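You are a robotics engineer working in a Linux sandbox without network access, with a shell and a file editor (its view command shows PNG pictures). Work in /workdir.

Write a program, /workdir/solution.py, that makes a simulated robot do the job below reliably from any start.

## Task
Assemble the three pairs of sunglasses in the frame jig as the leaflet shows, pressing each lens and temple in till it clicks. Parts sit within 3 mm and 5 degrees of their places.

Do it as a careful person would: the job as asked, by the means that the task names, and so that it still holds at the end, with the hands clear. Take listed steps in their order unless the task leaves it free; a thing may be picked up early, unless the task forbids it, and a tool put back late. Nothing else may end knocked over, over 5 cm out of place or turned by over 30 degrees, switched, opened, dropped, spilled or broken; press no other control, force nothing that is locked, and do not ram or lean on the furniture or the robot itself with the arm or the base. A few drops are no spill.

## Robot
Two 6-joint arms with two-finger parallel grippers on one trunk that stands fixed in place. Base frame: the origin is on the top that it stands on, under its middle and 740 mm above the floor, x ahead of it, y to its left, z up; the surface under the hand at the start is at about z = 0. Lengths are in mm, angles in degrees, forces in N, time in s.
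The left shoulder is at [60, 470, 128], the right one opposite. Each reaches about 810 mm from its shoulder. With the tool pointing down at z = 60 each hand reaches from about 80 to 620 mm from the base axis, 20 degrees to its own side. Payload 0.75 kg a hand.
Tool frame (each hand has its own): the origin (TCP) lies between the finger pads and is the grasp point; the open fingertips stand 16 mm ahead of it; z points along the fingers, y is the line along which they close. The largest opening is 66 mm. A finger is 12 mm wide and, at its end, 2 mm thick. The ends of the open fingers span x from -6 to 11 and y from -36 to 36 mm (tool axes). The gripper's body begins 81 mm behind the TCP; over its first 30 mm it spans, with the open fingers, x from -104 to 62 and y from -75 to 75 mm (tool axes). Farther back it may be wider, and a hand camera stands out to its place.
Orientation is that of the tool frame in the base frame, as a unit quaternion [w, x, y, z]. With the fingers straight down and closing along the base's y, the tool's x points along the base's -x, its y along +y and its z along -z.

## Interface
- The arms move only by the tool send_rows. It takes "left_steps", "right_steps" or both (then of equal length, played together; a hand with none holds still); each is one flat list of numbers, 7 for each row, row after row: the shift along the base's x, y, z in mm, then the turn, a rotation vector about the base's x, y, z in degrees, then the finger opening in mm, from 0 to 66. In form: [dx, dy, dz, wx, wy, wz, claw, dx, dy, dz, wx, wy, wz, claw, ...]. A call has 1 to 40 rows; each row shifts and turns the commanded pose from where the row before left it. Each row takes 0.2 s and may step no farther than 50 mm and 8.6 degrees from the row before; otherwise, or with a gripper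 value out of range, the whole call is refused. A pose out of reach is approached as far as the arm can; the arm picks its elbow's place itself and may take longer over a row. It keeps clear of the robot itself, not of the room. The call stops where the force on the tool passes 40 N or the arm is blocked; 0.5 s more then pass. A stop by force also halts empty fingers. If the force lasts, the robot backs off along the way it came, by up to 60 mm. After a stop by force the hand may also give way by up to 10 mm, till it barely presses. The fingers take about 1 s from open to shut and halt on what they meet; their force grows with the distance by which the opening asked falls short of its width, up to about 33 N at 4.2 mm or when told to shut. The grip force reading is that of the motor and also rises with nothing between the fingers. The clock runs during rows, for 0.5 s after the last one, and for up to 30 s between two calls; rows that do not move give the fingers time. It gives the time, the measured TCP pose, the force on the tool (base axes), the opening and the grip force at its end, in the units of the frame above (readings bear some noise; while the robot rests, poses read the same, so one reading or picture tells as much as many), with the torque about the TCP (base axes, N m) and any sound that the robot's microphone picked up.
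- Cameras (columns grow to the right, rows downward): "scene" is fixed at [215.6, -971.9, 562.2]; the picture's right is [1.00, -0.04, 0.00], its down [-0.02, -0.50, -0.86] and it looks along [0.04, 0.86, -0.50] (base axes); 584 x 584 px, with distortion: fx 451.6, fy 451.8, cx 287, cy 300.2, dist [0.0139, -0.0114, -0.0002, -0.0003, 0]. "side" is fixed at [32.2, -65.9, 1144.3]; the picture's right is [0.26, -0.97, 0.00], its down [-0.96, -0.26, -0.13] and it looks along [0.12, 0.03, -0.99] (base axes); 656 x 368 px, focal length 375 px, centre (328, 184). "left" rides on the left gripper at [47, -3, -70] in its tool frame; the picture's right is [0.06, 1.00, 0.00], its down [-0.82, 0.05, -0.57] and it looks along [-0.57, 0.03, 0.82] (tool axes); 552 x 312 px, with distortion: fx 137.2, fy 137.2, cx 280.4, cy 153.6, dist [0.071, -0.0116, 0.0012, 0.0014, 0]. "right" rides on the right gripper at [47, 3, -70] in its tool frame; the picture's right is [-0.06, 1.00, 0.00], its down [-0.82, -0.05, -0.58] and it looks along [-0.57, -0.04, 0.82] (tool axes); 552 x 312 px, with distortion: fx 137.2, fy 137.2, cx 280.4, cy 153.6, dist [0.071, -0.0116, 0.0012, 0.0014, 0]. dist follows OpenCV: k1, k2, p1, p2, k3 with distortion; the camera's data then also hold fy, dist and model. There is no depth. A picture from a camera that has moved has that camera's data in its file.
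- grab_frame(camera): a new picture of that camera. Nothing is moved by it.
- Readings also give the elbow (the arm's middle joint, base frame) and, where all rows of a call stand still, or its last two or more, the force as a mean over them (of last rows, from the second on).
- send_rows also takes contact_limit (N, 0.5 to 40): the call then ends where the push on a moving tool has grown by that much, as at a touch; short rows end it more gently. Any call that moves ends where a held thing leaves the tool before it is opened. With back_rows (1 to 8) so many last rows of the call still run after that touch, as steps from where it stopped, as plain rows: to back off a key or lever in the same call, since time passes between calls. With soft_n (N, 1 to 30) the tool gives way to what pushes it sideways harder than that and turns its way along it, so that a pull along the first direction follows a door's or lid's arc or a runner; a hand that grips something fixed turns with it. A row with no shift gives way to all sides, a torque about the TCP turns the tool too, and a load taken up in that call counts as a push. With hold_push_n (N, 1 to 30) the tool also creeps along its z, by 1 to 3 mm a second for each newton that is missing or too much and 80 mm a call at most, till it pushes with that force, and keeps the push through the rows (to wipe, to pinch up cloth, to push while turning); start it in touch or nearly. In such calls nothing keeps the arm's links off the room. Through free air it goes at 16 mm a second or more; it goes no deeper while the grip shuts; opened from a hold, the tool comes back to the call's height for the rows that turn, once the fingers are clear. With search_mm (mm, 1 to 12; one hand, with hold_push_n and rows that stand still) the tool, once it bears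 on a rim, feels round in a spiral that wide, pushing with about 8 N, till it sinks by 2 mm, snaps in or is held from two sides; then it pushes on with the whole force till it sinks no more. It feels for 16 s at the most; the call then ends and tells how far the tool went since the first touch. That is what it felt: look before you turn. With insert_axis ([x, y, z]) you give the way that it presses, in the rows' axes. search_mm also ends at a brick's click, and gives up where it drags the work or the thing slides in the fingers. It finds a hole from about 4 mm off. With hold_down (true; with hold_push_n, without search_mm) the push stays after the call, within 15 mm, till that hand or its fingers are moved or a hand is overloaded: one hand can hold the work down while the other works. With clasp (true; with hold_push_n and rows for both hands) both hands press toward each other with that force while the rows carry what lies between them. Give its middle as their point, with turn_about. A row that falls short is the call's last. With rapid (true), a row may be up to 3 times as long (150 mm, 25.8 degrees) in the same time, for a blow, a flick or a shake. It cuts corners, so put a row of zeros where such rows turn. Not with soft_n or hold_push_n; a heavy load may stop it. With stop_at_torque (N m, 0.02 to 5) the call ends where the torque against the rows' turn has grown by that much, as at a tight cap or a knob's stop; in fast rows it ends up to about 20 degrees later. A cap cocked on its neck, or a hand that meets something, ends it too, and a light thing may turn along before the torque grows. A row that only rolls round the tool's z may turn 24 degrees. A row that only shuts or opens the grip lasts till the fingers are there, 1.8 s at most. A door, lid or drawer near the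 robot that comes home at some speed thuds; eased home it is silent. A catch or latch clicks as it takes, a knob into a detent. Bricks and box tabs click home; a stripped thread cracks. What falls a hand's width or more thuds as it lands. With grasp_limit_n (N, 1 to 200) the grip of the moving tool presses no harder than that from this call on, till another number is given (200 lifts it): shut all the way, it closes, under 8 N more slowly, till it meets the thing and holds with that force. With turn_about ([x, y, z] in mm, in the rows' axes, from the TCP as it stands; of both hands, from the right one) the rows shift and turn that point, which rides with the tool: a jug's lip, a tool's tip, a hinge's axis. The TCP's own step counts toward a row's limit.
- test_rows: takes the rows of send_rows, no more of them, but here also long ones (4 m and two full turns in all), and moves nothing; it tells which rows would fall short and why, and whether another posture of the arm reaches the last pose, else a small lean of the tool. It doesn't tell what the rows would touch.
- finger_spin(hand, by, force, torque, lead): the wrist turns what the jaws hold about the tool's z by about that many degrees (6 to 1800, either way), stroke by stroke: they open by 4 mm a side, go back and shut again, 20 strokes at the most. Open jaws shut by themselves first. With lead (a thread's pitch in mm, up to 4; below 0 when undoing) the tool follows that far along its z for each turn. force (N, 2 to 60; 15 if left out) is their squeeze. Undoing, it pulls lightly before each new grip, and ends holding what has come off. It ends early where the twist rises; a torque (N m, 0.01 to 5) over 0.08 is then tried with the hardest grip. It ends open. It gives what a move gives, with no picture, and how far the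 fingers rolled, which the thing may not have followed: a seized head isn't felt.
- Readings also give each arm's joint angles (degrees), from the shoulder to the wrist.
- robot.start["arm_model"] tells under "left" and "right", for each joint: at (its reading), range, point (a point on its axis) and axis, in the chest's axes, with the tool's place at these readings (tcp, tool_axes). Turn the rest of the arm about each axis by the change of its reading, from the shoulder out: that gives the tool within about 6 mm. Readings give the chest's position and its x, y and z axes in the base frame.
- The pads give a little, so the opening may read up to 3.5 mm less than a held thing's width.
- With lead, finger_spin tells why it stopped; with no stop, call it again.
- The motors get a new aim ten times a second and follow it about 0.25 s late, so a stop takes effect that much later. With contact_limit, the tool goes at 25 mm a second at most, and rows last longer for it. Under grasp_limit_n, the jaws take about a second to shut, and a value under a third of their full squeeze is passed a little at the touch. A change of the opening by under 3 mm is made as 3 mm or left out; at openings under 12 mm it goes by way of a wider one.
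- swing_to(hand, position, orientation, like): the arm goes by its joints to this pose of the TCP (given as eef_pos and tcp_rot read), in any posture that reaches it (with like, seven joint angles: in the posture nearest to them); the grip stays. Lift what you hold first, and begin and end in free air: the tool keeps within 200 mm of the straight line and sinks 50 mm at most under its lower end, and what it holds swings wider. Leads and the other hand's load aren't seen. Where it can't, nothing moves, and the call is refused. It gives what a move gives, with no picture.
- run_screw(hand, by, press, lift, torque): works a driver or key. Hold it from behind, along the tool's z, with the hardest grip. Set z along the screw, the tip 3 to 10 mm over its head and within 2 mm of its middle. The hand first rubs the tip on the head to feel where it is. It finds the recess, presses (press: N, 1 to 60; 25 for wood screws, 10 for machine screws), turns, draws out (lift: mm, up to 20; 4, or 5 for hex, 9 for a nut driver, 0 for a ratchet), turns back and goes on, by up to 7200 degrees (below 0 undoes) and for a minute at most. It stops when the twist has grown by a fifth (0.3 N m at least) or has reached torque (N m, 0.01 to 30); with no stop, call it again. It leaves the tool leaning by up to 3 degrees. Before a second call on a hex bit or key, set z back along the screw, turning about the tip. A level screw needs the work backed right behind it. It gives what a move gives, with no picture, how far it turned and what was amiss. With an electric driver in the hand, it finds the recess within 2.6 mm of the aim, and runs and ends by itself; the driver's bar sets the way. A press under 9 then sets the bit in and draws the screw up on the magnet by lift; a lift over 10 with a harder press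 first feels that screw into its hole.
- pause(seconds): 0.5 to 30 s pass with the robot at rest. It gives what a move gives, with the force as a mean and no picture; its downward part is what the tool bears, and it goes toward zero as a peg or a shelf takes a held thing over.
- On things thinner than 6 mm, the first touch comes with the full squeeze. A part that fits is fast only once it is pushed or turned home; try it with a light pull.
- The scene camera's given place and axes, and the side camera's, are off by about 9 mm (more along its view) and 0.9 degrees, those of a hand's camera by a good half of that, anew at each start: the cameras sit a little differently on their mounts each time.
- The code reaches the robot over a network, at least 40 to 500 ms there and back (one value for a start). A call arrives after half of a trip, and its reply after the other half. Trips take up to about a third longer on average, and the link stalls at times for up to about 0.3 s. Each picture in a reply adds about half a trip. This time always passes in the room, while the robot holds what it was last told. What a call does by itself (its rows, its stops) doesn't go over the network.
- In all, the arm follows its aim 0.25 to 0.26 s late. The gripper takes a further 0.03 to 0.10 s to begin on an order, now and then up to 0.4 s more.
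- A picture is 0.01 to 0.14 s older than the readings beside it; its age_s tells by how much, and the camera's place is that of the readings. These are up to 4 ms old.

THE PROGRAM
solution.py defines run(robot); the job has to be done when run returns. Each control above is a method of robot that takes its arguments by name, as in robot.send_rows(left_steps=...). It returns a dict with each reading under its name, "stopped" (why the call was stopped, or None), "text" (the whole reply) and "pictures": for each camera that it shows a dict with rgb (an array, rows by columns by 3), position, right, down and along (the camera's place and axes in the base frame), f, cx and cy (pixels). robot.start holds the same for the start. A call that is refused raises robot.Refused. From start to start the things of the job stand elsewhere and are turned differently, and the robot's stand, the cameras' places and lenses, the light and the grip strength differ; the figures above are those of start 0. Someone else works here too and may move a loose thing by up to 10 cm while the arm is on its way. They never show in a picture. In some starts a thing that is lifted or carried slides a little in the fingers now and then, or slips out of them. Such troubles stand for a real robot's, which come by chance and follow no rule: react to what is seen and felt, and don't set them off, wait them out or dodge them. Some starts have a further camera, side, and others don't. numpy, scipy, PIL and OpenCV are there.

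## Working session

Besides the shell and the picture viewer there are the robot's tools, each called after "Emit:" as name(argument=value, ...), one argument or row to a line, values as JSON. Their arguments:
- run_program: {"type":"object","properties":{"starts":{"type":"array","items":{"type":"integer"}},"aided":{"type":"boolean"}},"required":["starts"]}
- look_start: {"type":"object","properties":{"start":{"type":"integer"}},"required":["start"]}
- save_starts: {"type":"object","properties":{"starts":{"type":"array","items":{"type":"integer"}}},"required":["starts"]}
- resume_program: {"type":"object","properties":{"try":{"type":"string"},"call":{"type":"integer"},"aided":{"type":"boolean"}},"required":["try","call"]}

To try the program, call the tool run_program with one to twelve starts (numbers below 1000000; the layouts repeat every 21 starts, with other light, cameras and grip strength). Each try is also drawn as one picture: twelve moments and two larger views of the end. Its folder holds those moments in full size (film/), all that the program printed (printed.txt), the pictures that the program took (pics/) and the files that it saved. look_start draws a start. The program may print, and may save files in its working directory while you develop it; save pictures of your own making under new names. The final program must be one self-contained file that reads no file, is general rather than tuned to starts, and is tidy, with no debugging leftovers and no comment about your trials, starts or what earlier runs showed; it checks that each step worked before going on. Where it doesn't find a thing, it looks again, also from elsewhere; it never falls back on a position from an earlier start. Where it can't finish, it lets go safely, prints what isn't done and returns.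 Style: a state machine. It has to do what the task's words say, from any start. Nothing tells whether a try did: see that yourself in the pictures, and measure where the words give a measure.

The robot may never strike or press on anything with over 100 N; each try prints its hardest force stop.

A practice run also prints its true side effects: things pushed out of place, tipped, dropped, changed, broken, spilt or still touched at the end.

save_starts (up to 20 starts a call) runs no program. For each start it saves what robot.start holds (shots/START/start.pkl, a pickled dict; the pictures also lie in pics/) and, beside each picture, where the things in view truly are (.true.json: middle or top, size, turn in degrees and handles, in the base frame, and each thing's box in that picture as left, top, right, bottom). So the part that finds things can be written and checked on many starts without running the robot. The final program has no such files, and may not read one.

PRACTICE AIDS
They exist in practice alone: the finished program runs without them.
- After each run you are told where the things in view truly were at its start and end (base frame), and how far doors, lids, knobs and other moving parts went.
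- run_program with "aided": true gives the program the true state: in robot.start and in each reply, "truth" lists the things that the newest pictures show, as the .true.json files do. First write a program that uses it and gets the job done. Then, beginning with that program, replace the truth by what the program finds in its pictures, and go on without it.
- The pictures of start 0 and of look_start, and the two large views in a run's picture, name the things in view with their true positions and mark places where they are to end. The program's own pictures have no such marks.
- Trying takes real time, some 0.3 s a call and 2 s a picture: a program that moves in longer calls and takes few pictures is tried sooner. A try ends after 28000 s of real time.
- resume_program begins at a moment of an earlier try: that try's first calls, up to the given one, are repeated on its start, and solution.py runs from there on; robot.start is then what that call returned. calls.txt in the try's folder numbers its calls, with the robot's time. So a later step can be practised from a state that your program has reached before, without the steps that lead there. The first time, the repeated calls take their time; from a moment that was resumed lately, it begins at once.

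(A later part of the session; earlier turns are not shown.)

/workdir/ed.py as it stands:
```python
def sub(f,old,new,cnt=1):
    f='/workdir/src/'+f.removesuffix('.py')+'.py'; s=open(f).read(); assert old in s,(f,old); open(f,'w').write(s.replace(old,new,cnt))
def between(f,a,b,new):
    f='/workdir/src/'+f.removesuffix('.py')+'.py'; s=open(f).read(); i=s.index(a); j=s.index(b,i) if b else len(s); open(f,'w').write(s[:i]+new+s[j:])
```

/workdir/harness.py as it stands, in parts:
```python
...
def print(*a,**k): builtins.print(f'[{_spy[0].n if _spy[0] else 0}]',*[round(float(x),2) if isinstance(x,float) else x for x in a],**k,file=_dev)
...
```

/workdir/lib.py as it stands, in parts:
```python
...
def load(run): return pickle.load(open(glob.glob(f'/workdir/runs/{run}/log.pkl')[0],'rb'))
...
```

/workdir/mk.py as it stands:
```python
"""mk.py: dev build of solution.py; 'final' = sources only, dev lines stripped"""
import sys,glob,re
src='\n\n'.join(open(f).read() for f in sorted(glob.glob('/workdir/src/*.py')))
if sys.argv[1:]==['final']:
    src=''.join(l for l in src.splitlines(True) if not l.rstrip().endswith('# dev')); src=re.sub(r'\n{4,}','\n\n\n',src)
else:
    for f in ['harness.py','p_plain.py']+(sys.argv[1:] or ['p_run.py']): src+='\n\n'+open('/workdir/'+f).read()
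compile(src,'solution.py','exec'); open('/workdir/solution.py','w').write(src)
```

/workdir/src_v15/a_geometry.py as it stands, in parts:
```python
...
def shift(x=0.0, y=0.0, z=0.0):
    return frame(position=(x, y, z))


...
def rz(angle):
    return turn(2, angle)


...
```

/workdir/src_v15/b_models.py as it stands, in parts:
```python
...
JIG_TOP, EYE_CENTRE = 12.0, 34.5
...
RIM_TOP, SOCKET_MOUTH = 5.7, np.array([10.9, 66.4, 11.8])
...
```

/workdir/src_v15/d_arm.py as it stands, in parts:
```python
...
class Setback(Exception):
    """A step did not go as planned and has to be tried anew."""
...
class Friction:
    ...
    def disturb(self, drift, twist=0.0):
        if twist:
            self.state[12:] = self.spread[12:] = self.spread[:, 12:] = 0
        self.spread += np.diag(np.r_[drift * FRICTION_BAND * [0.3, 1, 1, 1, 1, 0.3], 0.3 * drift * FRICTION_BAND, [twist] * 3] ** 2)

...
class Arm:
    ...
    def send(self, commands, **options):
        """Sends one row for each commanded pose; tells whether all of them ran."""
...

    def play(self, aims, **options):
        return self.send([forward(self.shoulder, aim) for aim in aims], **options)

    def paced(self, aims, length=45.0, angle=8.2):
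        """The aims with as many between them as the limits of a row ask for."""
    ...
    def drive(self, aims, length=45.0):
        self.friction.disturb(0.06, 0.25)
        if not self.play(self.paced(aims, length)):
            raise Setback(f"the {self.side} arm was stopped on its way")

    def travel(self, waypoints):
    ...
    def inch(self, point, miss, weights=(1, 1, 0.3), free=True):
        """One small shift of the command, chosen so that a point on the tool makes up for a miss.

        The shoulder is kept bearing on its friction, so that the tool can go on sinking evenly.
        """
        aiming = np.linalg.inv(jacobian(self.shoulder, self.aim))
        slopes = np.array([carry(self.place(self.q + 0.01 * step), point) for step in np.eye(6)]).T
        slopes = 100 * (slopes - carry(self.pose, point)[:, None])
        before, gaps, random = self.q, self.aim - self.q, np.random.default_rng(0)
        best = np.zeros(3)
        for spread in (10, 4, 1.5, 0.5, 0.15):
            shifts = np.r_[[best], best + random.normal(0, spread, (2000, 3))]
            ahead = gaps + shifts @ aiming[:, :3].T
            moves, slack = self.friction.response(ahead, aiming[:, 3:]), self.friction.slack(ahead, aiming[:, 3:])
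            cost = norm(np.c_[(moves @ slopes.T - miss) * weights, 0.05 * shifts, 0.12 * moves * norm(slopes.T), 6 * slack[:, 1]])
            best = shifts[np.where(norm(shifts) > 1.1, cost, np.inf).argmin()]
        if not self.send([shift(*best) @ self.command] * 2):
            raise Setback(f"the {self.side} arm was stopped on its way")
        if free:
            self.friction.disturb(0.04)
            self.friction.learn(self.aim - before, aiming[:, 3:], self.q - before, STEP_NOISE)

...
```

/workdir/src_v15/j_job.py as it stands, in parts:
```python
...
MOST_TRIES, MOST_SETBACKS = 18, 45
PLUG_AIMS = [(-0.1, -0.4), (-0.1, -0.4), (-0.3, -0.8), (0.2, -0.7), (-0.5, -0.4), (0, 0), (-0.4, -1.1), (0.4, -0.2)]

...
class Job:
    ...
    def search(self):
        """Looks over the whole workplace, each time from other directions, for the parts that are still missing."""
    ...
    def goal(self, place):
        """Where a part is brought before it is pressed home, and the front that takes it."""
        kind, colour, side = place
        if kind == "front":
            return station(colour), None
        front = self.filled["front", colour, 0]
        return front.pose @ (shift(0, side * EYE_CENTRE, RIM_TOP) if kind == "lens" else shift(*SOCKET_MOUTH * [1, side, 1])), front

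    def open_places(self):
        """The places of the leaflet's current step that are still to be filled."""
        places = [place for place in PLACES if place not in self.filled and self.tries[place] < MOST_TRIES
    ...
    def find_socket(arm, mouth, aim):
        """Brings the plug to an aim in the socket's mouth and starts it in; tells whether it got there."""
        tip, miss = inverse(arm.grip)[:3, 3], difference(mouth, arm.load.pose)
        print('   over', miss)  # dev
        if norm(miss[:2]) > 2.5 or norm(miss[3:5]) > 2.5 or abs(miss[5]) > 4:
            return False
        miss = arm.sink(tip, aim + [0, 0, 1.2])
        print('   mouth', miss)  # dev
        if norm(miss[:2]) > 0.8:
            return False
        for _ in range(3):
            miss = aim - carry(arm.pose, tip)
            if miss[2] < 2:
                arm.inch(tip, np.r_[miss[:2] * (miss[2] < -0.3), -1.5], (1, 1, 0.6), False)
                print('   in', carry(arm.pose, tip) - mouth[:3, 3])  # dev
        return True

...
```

```bash
cd /workdir && cat > t94.py <<'EOF'
import pickle,glob,sys,re
import numpy as np
for run in sorted(glob.glob('runs/'+sys.argv[1])):
    fs=sorted(glob.glob(run+'/shot_*.pkl'),key=lambda f:int(f.split('_')[-1][:-4]))
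    hist={}
    for f in fs[len(fs)//3:]:
        d=pickle.load(open(f,'rb')); n=int(f.split('_')[-1][:-4])
        for t in d['truth'] or []:
            if 'plug-in' in t['name'] and t['centre'][2]>85 and t['centre'][2]<112 and t['size'][2]>0:
                h=hist.setdefault(t['name'][:14],[])
                v=(t['yaw'],t.get('tilt'),int(t['centre'][2]))
                if not h or h[-1][1]!=v: h.append((n,v))
    print(run)
    for k,h in hist.items(): print('   ',k,' '.join(f"{n}:{v[0]:.0f}/{v[1]}/{v[2]}" for n,v in h[-6:]))
EOF
python t94.py '053_*' | cut -c1-150
```

```text
runs/053_start104
    red left-hand  542:-90/1/102 551:-91/1/104 573:-92/0/92 934:-91/0/92
    brown left-han 610:-90/2/104 626:-91/1/104 646:-92/0/92
    black left-han 785:-91/1/103 804:-92/0/92
    red right-hand 914:-84/2/104 934:-88/0/92
    brown right-ha 948:-88/1/105 969:-89/0/92
    black right-ha 992:-90/1/103 1009:-88/0/104
runs/053_start84
    brown left-han 755:-90/3/105 765:-91/1/104 779:-92/1/105 803:-93/0/92 1091:-92/0/92
    black left-han 817:-91/1/105 837:-91/0/92
    red left-hand  877:-93/2/102 887:-92/1/105 904:-91/1/104 926:-91/0/92
    red right-hand 1016:-89/1/103 1059:-90/0/92
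    brown right-ha 1072:-91/1/104 1091:-91/0/92
    black right-ha 1109:-89/1/103
runs/053_start85
    red left-hand  610:-90/1/103 633:-91/1/105 655:-92/0/92
    brown left-han 699:-90/1/103 715:-90/0/92
    black left-han 756:-90/2/107 778:-91/0/92
    red right-hand 794:-90/1/103 813:-91/0/92
    brown right-ha 847:-88/1/103 862:-88/1/104 881:-89/0/92
    black right-ha 899:-89/0/104
runs/053_start86
    red left-hand  603:-89/3/105 623:-90/0/92 878:-89/0/92
    brown left-han 638:-93/2/106 639:-93/2/105 650:-92/1/105 670:-91/2/104 690:-91/0/92
    black left-han 760:-88/2/105 781:-91/1/104 794:-92/1/105 815:-94/0/92
    red right-hand 858:-84/2/105 878:-87/0/92
    brown right-ha 922:-89/1/106 945:-89/2/104 967:-90/0/92
    black right-ha 983:-91/2/105 993:-88/1/104
runs/053_start87
    red left-hand  833:-92/1/102 849:-92/1/106 866:-91/0/104 867:-91/0/103 886:-90/0/104 910:-91/0/92
    brown left-han 930:-91/1/103 956:-92/0/104 974:-92/0/92
    black left-han 1009:-90/0/103 1022:-91/1/104 1043:-92/0/92 1295:-91/0/92
    red right-hand 1069:-90/1/102 1090:-91/0/92
    brown right-ha 1108:-91/2/101 1125:-89/1/104 1148:-88/1/104 1149:-88/1/103 1169:-88/0/104 1192:-89/0/92
    black right-ha 1236:-89/0/105 1251:-87/0/102 1265:-86/0/104 1280:-86/1/105 1299:-86/0/102
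runs/053_start89
    red left-hand  624:-92/1/104 625:-92/1/105 633:-92/1/104 675:-92/0/92
    brown left-han 713:-90/0/104 737:-91/1/104 759:-91/0/92
    black left-han 849:-92/0/105 870:-92/0/92
    red right-hand 917:-85/1/105 938:-90/3/104 947:-88/0/104 968:-90/0/92
    brown right-ha 988:-90/2/103 1011:-91/0/92
    black right-ha 1081:-90/1/104 1102:-88/0/104
runs/053_start91
    red left-hand  570:-88/2/104 585:-91/1/104 597:-92/0/105 619:-92/0/92
    black left-han 792:-89/1/104 793:-89/1/103 809:-90/0/92
    brown left-han 922:-92/1/104 945:-91/1/104 967:-91/0/92
    red right-hand 984:-90/3/100 1002:-92/0/92
    brown right-ha 1020:-83/2/104 1021:-83/2/105 1036:-88/1/104 1048:-89/0/104 1069:-88/1/104 1092:-90/0/92
    black right-ha 1106:-88/1/104 1146:-88/0/104
runs/053_start92
    red left-hand  549:-89/1/103 560:-90/1/104 581:-91/0/92
    brown left-han 594:-89/1/103 612:-90/0/92 1016:-89/0/92
    black left-han 855:-90/1/105 879:-91/0/92 1057:-90/0/92
    red right-hand 894:-90/0/104 915:-89/1/106 916:-89/1/105 938:-88/0/104 960:-88/1/104 984:-90/0/92
    brown right-ha 998:-89/2/103 1016:-90/0/92
    black right-ha 1039:-85/2/105 1064:-88/1/104
runs/053_start95
    red left-hand  1041:-91/1/103 1053:-92/1/104 1054:-92/1/105 1074:-92/0/92
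    brown left-han 1110:-87/1/103 1129:-88/0/92
    black left-han 1290:-91/0/105 1310:-91/0/92
    red right-hand 1325:-90/1/102 1345:-91/0/92
    brown right-ha 1463:-89/1/103 1484:-90/0/92
    black right-ha 1497:-90/2/103
runs/053_start97
    red left-hand  656:-91/4/99 666:-92/0/105 706:-93/0/92
    black left-han 872:-88/1/104 888:-91/0/105 889:-91/0/104 909:-92/0/92
    brown left-han 922:-90/1/104 944:-91/0/92
    red right-hand 962:-91/1/102 978:-92/0/92
    brown right-ha 1018:-88/2/104 1028:-88/0/104 1063:-89/0/92
    black right-ha 1176:-85/2/103
```

```bash
cd /workdir && cat > t95.py <<'EOF'
import pickle,glob,sys,re
import numpy as np
np.set_printoptions(precision=2,suppress=True,linewidth=200)
def arr(s): return np.array([float(x) for x in s.split()])
rows=[]
for run in sorted(sum([glob.glob('runs/'+a) for a in sys.argv[1:]],[])):
    L=open(run+'/dev.txt').read().split('\n')
    ids=sorted(int(f.split('_')[-1][:-4]) for f in glob.glob(run+'/shot_*.pkl'))
    def truth(n,name,after):
        for k in ([i for i in ids if i>n] if after else [i for i in ids if i<=n][::-1])[:8]:
            T=pickle.load(open(f'{run}/shot_{k}.pkl','rb'))['truth'] or []
            for t in T:
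                if t['name'].startswith(name): return t['yaw']
        return np.nan
    over=plug=None; F=[]
    for l in L:
        m=re.match(r'\[(\d+)\]\s+(\w+) (.*)',l)
        if not m: continue
        n=int(m[1])
        if m[2]=='over': over=(n,arr(re.search(r'\[(.*?)\]',m[3])[1])); F=[]
        if m[2]=='plug': plug=(float(m[3].split()[0]),arr(re.search(r'\[(.*?)\]',m[3])[1]))
        if m[2]=='F' and over: 
            v=arr(re.search(r'\[(.*?)\]',m[3])[1])
            if len(v)==6: F.append((int(m[3].split()[0]),v))
        if m[2]=='DONE' and 'temple' in m[3] and F:
            w=m[3].split(); name=f'{w[1]} {w[3]}-hand plug'
            rows.append((run[5:],w[1],1 if w[3]=='left' else -1,-over[1][5],truth(over[0],name,False)+90,F[0][1][5],F[-1][1][5],F[-1][0],truth(n,name,True)+90,plug[0]))
A=np.array([r[2:] for r in rows],float)
for s in (1,-1):
    a=A[(A[:,0]==s)]; ok=np.isfinite(a[:,6])
    print('side',s,len(a),'believed over',a[:,1].mean().round(2),a[:,1].std().round(2),'true over',np.nanmean(a[:,2]).round(2),np.nanstd(a[:,2]).round(2),'true-bel',np.nanmean(a[:,2]-a[:,1]).round(2),np.nanstd(a[:,2]-a[:,1]).round(2))
    print('   F0-over',(a[:,3]-a[:,1]).mean().round(2),(a[:,3]-a[:,1]).std().round(2),'Fend-F0',(a[:,4]-a[:,3]).mean().round(2),(a[:,4]-a[:,3]).std().round(2),'final',a[ok,6].mean().round(2),a[ok,6].std().round(2),'final-trueover',np.nanmean(a[:,6]-a[:,2]).round(2),np.nanstd(a[:,6]-a[:,2]).round(2),'final-Fend',np.nanmean(a[:,6]-a[:,4]).round(2),np.nanstd(a[:,6]-a[:,4]).round(2))
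for r in rows:
    if abs(r[8])>=3 or abs(r[4])>=3: print(r[0],r[1],np.array(r[2:],float))
EOF
python t95.py '052_*' '053_*' '04[4-9]_*'
```

```text
side 1 105 believed over 0.41 0.88 true over -0.98 1.37 true-bel -1.4 0.62
   F0-over -0.08 0.2 Fend-F0 -0.54 0.24 final -1.48 1.13 final-trueover -0.5 0.68 final-Fend -1.27 0.66
side -1 104 believed over -0.38 1.35 true over 1.94 2.04 true-bel 2.32 0.85
   F0-over -0.22 0.26 Fend-F0 -0.65 0.26 final 0.15 1.38 final-trueover -1.69 1.46 final-Fend 1.42 1.1
045_start41 brown [-1.    0.45  3.    0.44 -0.5  15.    2.    0.98]
045_start48 red [-1.    0.53  3.    0.21 -0.41 15.    0.    1.  ]
045_start52 black [ 1.   -0.54 -2.   -0.63 -1.5  15.   -3.    0.99]
045_start52 red [-1.    2.66  7.    2.5   1.91 15.    3.    0.97]
045_start52 brown [-1.    1.74  5.    1.58  0.83 18.   -2.    0.99]
045_start58 red [-1.    1.16  4.    0.73  0.11 15.   -3.    1.  ]
045_start58 brown [-1.    0.16  3.    0.04 -0.35 12.    0.    0.99]
047_start64 black [ 1.   -1.39 -3.   -1.58 -2.54 15.   -3.    0.98]
047_start64 brown [-1.    0.58  3.    0.84  0.32 12.   -1.    0.99]
047_start64 black [-1.    0.8   4.    0.72  0.12 15.     nan  0.98]
047_start66 red [ 1.   -0.71 -2.   -0.55 -1.37 18.   -3.    0.99]
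047_start66 brown [ 1.   -0.3  -3.   -0.52 -0.6  18.   -3.    0.96]
047_start66 brown [-1.    0.4   3.    0.2  -0.33 15.    2.    0.96]
047_start66 black [-1.   -0.34  3.    0.05 -0.75 15.     nan  0.98]
047_start68 red [-1.    2.82  7.    2.67  2.04 18.    3.    0.98]
047_start68 brown [-1.    1.56  4.    1.67  1.22 12.   -1.    0.99]
047_start68 black [-1.    0.85  4.    0.86  0.54 15.     nan  0.98]
047_start69 black [ 1.   -0.3  -2.   -0.19 -1.12 15.   -3.    0.98]
047_start69 red [-1.    0.68  3.    0.25 -0.63 18.    1.    0.98]
047_start69 black [-1.   -0.25  3.   -1.25 -1.37 12.     nan  0.94]
047_start73 black [-1.    3.92  7.    3.9   3.3  12.     nan  0.97]
047_start79 brown [ 1.   -0.78 -3.   -1.35 -1.78 21.   -2.    0.99]
047_start79 black [-1.    0.32  3.    0.4  -0.4  12.    2.    0.99]
047_start80 red [ 1.   -0.61 -3.   -0.58 -1.25 18.   -2.    0.99]
047_start81 brown [ 1.   -0.78 -3.   -1.26 -1.86 18.   -4.    0.97]
047_start81 black [ 1.   -1.93 -5.   -2.25 -2.87 12.   -4.    0.97]
047_start81 black [-1.    2.51  7.    1.76  0.78 18.     nan  0.99]
052_start104 red [-1.    0.87  3.    0.4  -0.16 15.    1.    0.98]
052_start104 black [-1.    0.99  4.    1.03  0.14 15.    1.    0.98]
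052_start86 brown [ 1.   -0.09 -2.   -0.34 -0.88 12.   -3.    0.97]
052_start86 black [ 1.   -0.54 -3.   -0.76 -1.05 15.   -2.    0.99]
052_start86 black [-1.    1.31  5.    1.04  0.74 12.     nan  0.99]
052_start88 brown [-1.    0.08  3.   -0.51 -0.69  9.    1.    0.98]
052_start88 black [-1.    0.08  3.    0.36 -0.01 12.     nan  1.  ]
052_start91 red [ 1.    0.11 -2.    0.08 -0.16 15.   -3.    0.99]
052_start91 brown [ 1.   -0.4  -3.   -0.5  -1.1  18.   -3.    0.99]
052_start91 black [ 1.   -0.62 -3.   -0.76 -1.2  15.   -3.    1.  ]
052_start91 black [-1.    0.29  3.    0.1  -0.61 12.    2.    0.99]
052_start93 brown [-1.    0.73  3.    0.35  0.17 12.    2.    0.98]
052_start95 red [ 1.   -0.26 -2.   -0.02 -0.67 21.   -3.    0.98]
052_start95 brown [-1.    0.74  3.    0.43  0.04 12.    0.    0.98]
052_start95 black [-1.   -0.24  3.   -0.49 -1.37 18.    1.    0.98]
052_start97 red [-1.    0.47  3.    0.26 -0.62 15.    1.    0.99]
052_start97 brown [-1.    3.83  9.    3.27  2.57 15.    3.    0.98]
052_start98 brown [ 1.   -1.15 -3.   -1.13 -1.81 15.   -3.    0.99]
052_start98 black [-1.    0.21  3.   -0.07 -0.7  15.     nan  0.98]
053_start104 red [-1.    2.15  6.    1.79  1.2  15.    2.    0.99]
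053_start84 brown [ 1.   -0.25 -2.   -0.26 -1.01 15.   -3.    0.98]
053_start86 black [ 1.   -0.39 -2.   -0.13 -1.03 15.   -4.    1.  ]
053_start86 red [-1.    2.22  6.    2.3   1.35 15.    3.    0.99]
053_start87 black [-1.   -0.52  4.   -1.32 -2.08 18.     nan  0.96]
053_start95 brown [ 1.    2.66  3.    2.28  1.96 15.    2.    0.98]
053_start97 red [ 1.   -0.1  -2.   -0.11 -0.5  15.   -3.    0.98]
053_start97 black [-1.    1.5   5.    1.59  0.64 15.     nan  0.97]
```

```bash
cd /workdir && cat >> t95.py <<'EOF'
print()
for s in (1,-1):
    a=A[(A[:,0]==s)&np.isfinite(A[:,6])&np.isfinite(A[:,2])]
    for v in np.unique(a[:,2]): print(s,'true over',v,'final',sorted(a[a[:,2]==v,6].astype(int).tolist()))
EOF
python t95.py '052_*' '053_*' '04[4-9]_*' | tail -24; grep -n "TEMPLE\b\|SOCKET_MOUTH\|PLUG\|def temple_pieces" src/b_models.py; sed -n '/^TEMPLE = /,/^def temple_spine/p' src/b_models.py
```

```text
053_start87 black [-1.   -0.52  4.   -1.32 -2.08 18.     nan  0.96]
053_start95 brown [ 1.    2.66  3.    2.28  1.96 15.    2.    0.98]
053_start97 red [ 1.   -0.1  -2.   -0.11 -0.5  15.   -3.    0.98]
053_start97 black [-1.    1.5   5.    1.59  0.64 15.     nan  0.97]

1 true over -5.0 final [-4]
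1 true over -3.0 final [-4, -3, -3, -3, -3, -3, -2, -2, -2]
1 true over -2.0 final [-4, -3, -3, -3, -3, -3, -3, -3, -3, -2, -2, -2, -2, -2, -2, -2, -2, -2, -2, -2, -2, -2, -2, -2, -2, -2, -2, -2, -1, -1]
1 true over -1.0 final [-2, -2, -2, -2, -2, -2, -2, -2, -2, -2, -2, -2, -2, -2, -2, -2, -1, -1, -1, -1, -1, -1, -1, -1, -1, -1, -1, -1, -1, -1, -1, -1, -1, 0]
1 true over 0.0 final [-2, -2, -1, -1, -1, -1, -1, -1, -1, -1, -1, -1, 0, 0]
1 true over 1.0 final [-1, 0, 0, 0, 0, 0, 0, 0, 0, 0, 0, 0]
1 true over 2.0 final [1, 1, 1, 1]
1 true over 3.0 final [2]
-1 true over -2.0 final [-2, -2]
-1 true over -1.0 final [-2, -2, -2, -2, -1, -1]
-1 true over 0.0 final [-2, -2, -1, -1, -1, -1, -1, -1, -1, 0]
-1 true over 1.0 final [-2, -1, 0, 0, 0, 0, 0, 0, 0, 0, 0, 0, 1, 1]
-1 true over 2.0 final [-1, 0, 0, 0, 0, 1, 1, 1, 1, 1, 1, 1, 1, 1, 1, 1, 1, 1, 1, 1]
-1 true over 3.0 final [-1, 0, 0, 0, 1, 1, 1, 1, 1, 2, 2, 2, 2, 2]
-1 true over 4.0 final [-3, -1, 1]
-1 true over 5.0 final [-2]
-1 true over 6.0 final [2, 3]
-1 true over 7.0 final [3, 3]
-1 true over 9.0 final [3]
66:RIM_TOP, SOCKET_MOUTH = 5.7, np.array([10.9, 66.4, 11.8])
83:    hinge = [box((5.6, 16.2), (62.5, 70.3), (0, SOCKET_MOUTH[2])), box((5.6, 16.2), (60, 62.5), (0, 6.5))]
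104:TEMPLE = np.array([(0, 0, 11.2, 4.1, 1.8), (0, 0.15, 34.2, 3.75, 1.7), (0, 0.6, 54.2, 3.3, 1.65), (0, 1.3, 71.2, 2.9, 1.6),
108:PLUG_LENGTH, TEMPLE_THICKNESS = 6.0, 3.5
111:def temple_pieces(side):
112:    across = unit(np.gradient(TEMPLE[:, :3] * [1, 0, 1], axis=0))[:, ::-1] * [1, 0, -1]
114:    arm = np.stack([TEMPLE[:, :3] + u * across * TEMPLE[:, 3:4] + v * TEMPLE[:, 4:] * [0, 1, 0] for u, v in octagon], 1)
115:    metal = [box((-2.8, 2.8), (-1.3, 1.3), (0, PLUG_LENGTH)), box((-4.3, 4.3), (-2.3, 2.3), (PLUG_LENGTH, TEMPLE[0, 2]))]
121:    return np.stack([np.interp(heights, np.r_[0, TEMPLE[:, 2]], np.r_[0, TEMPLE[:, k]]) for k in range(3)], 1) * [1, -side, 1]
TEMPLE = np.array([(0, 0, 11.2, 4.1, 1.8), (0, 0.15, 34.2, 3.75, 1.7), (0, 0.6, 54.2, 3.3, 1.65), (0, 1.3, 71.2, 2.9, 1.6),
                   (0, 2.15, 84.2, 2.6, 1.55), (-0.6, 2.95, 93.2, 2.45, 1.5), (-2.55, 3.8, 101.2, 2.4, 1.55),
                   (-5.95, 4.8, 109.2, 2.4, 1.6), (-11.05, 6, 117.2, 2.7, 1.65), (-17.55, 7.25, 125.2, 3.1, 1.7),
                   (-24.65, 8.8, 133.2, 3.6, 1.8), (-34.4, 11.05, 144, 3.55, 1.6)])
PLUG_LENGTH, TEMPLE_THICKNESS = 6.0, 3.5


def temple_pieces(side):
    across = unit(np.gradient(TEMPLE[:, :3] * [1, 0, 1], axis=0))[:, ::-1] * [1, 0, -1]
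    octagon = [(1, 0.7), (0.78, 1), (-0.78, 1), (-1, 0.7), (-1, -0.7), (-0.78, -1), (0.78, -1), (1, -0.7)]
    arm = np.stack([TEMPLE[:, :3] + u * across * TEMPLE[:, 3:4] + v * TEMPLE[:, 4:] * [0, 1, 0] for u, v in octagon], 1)
    metal = [box((-2.8, 2.8), (-1.3, 1.3), (0, PLUG_LENGTH)), box((-4.3, 4.3), (-2.3, 2.3), (PLUG_LENGTH, TEMPLE[0, 2]))]
    return mirrored(metal + tube(arm), -side)


def temple_spine(side):
```

```bash
cd /workdir && head -c 600 runs/058_start207/calls.txt; echo; for s in 200 202 207 209 211; do echo == $s; grep -n -i "stop\|slip\|left the\|reach\|refus" runs/058_start$s/calls.txt | cut -c1-220 | head -12; done; cat runs/058_start207/printed.txt
```

```text
1 0.9 s swing_to
2 1.9 s swing_to
3 3.3 s send_rows
4 4.2 s swing_to
5 4.5 s grab_frame
6 8.3 s send_rows
7 8.6 s grab_frame
8 11.4 s send_rows
9 11.7 s grab_frame
10 14.6 s send_rows
11 14.8 s grab_frame
12 18.0 s send_rows
13 18.3 s grab_frame
14 21.1 s send_rows
15 21.4 s grab_frame
16 23.8 s send_rows
17 24.0 s grab_frame
18 27.2 s send_rows
19 27.4 s grab_frame
20 32.0 s send_rows
21 33.0 s swing_to
22 33.2 s grab_frame
23 36.7 s send_rows
24 36.9 s grab_frame
25 39.6 s send_rows
26 39.9 s grab_frame
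27 42.7 s send_rows
28 43.0 s grab_frame
29 46.0 s send_rows
30 46.2 s grab_frame
31 49.1
== 200
== 202
== 207
== 209
== 211
All three pairs are assembled.
Setbacks on the way: the right arm was stopped on its way; the right arm was stopped on its way.
```

```bash
cd /workdir && cat > e24.py <<'EOF'
from ed import *
sub('j_job','''        front = self.filled["front", colour, 0]
        return front.pose @ (shift(0, side * EYE_CENTRE, RIM_TOP) if kind == "lens" else shift(*SOCKET_MOUTH * [1, side, 1])), front
''','''        front = self.filled["front", colour, 0]
        if kind == "lens":
            return front.pose @ shift(0, side * EYE_CENTRE, RIM_TOP), front
        return front.pose @ shift(*SOCKET_MOUTH * [1, side, 1]) @ rz(PLUG_TWIST[side]), front
''')
sub('j_job','''PLUG_AIMS = [''','''PLUG_TWIST = {1: 2.0, -1: -1.6}
PLUG_AIMS = [''')
sub('j_job','abs(miss[5]) > 4:','abs(miss[5]) > 2:')
sub('d_arm','''        self.friction.disturb(0.06, 0.25)
        if not self.play(self.paced(aims, length)):
            raise Setback(f"the {self.side} arm was stopped on its way")
''','''        self.friction.disturb(0.06, 0.25)
        if not self.play(self.paced(aims, length)):
            raise self.hindrance()
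''')
sub('d_arm','''        if not self.send([shift(*best) @ self.command] * 2):
            raise Setback(f"the {self.side} arm was stopped on its way")
''','''        if not self.send([shift(*best) @ self.command] * 2):
            raise self.hindrance()
''')
sub('d_arm','''    def play(self, aims''','''    def hindrance(self):
        return Setback(f"the {self.side} arm was stopped on its way ({self.reply['stopped'] or 'out of reach'})")

    def play(self, aims''')
EOF
python e24.py && python mk.py && cat hook.py && cat sb.sh && grep -h ">>" runs/053_*/dev.txt | sed 's/.*t=[0-9.]* //' | sed 's/[0-9][0-9.]*/N/g' | cut -c1-110 | sort | uniq -c | sort -rn | head -12
```

```text
globals()['MOST_SETBACKS']=20
#!/bin/bash
for d in runs/$1_start*; do echo == $d $(tail -1 $d/printed.txt | cut -c1-60) attempts $(grep -c "   over" $d/dev.txt); grep -E "SETBACK|stopped|Traceback|left the tool" $d/dev.txt | sed "s/\[' .*//" | cut -c1-130 | uniq -c -f1 | sed 's/^ *//' ; done
    120 heard: snap
      7 heard: thud
      5 stopped in row N (right hand): the force on the tool passed its limit at N N (the readings are from after the 
      1 stopped in row N (left hand): the force on the tool passed its limit at N N (the readings are from after the s
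      1 heard: thud|stopped in row N (right hand): the force on the tool passed its limit at N N (the readings are fro
```

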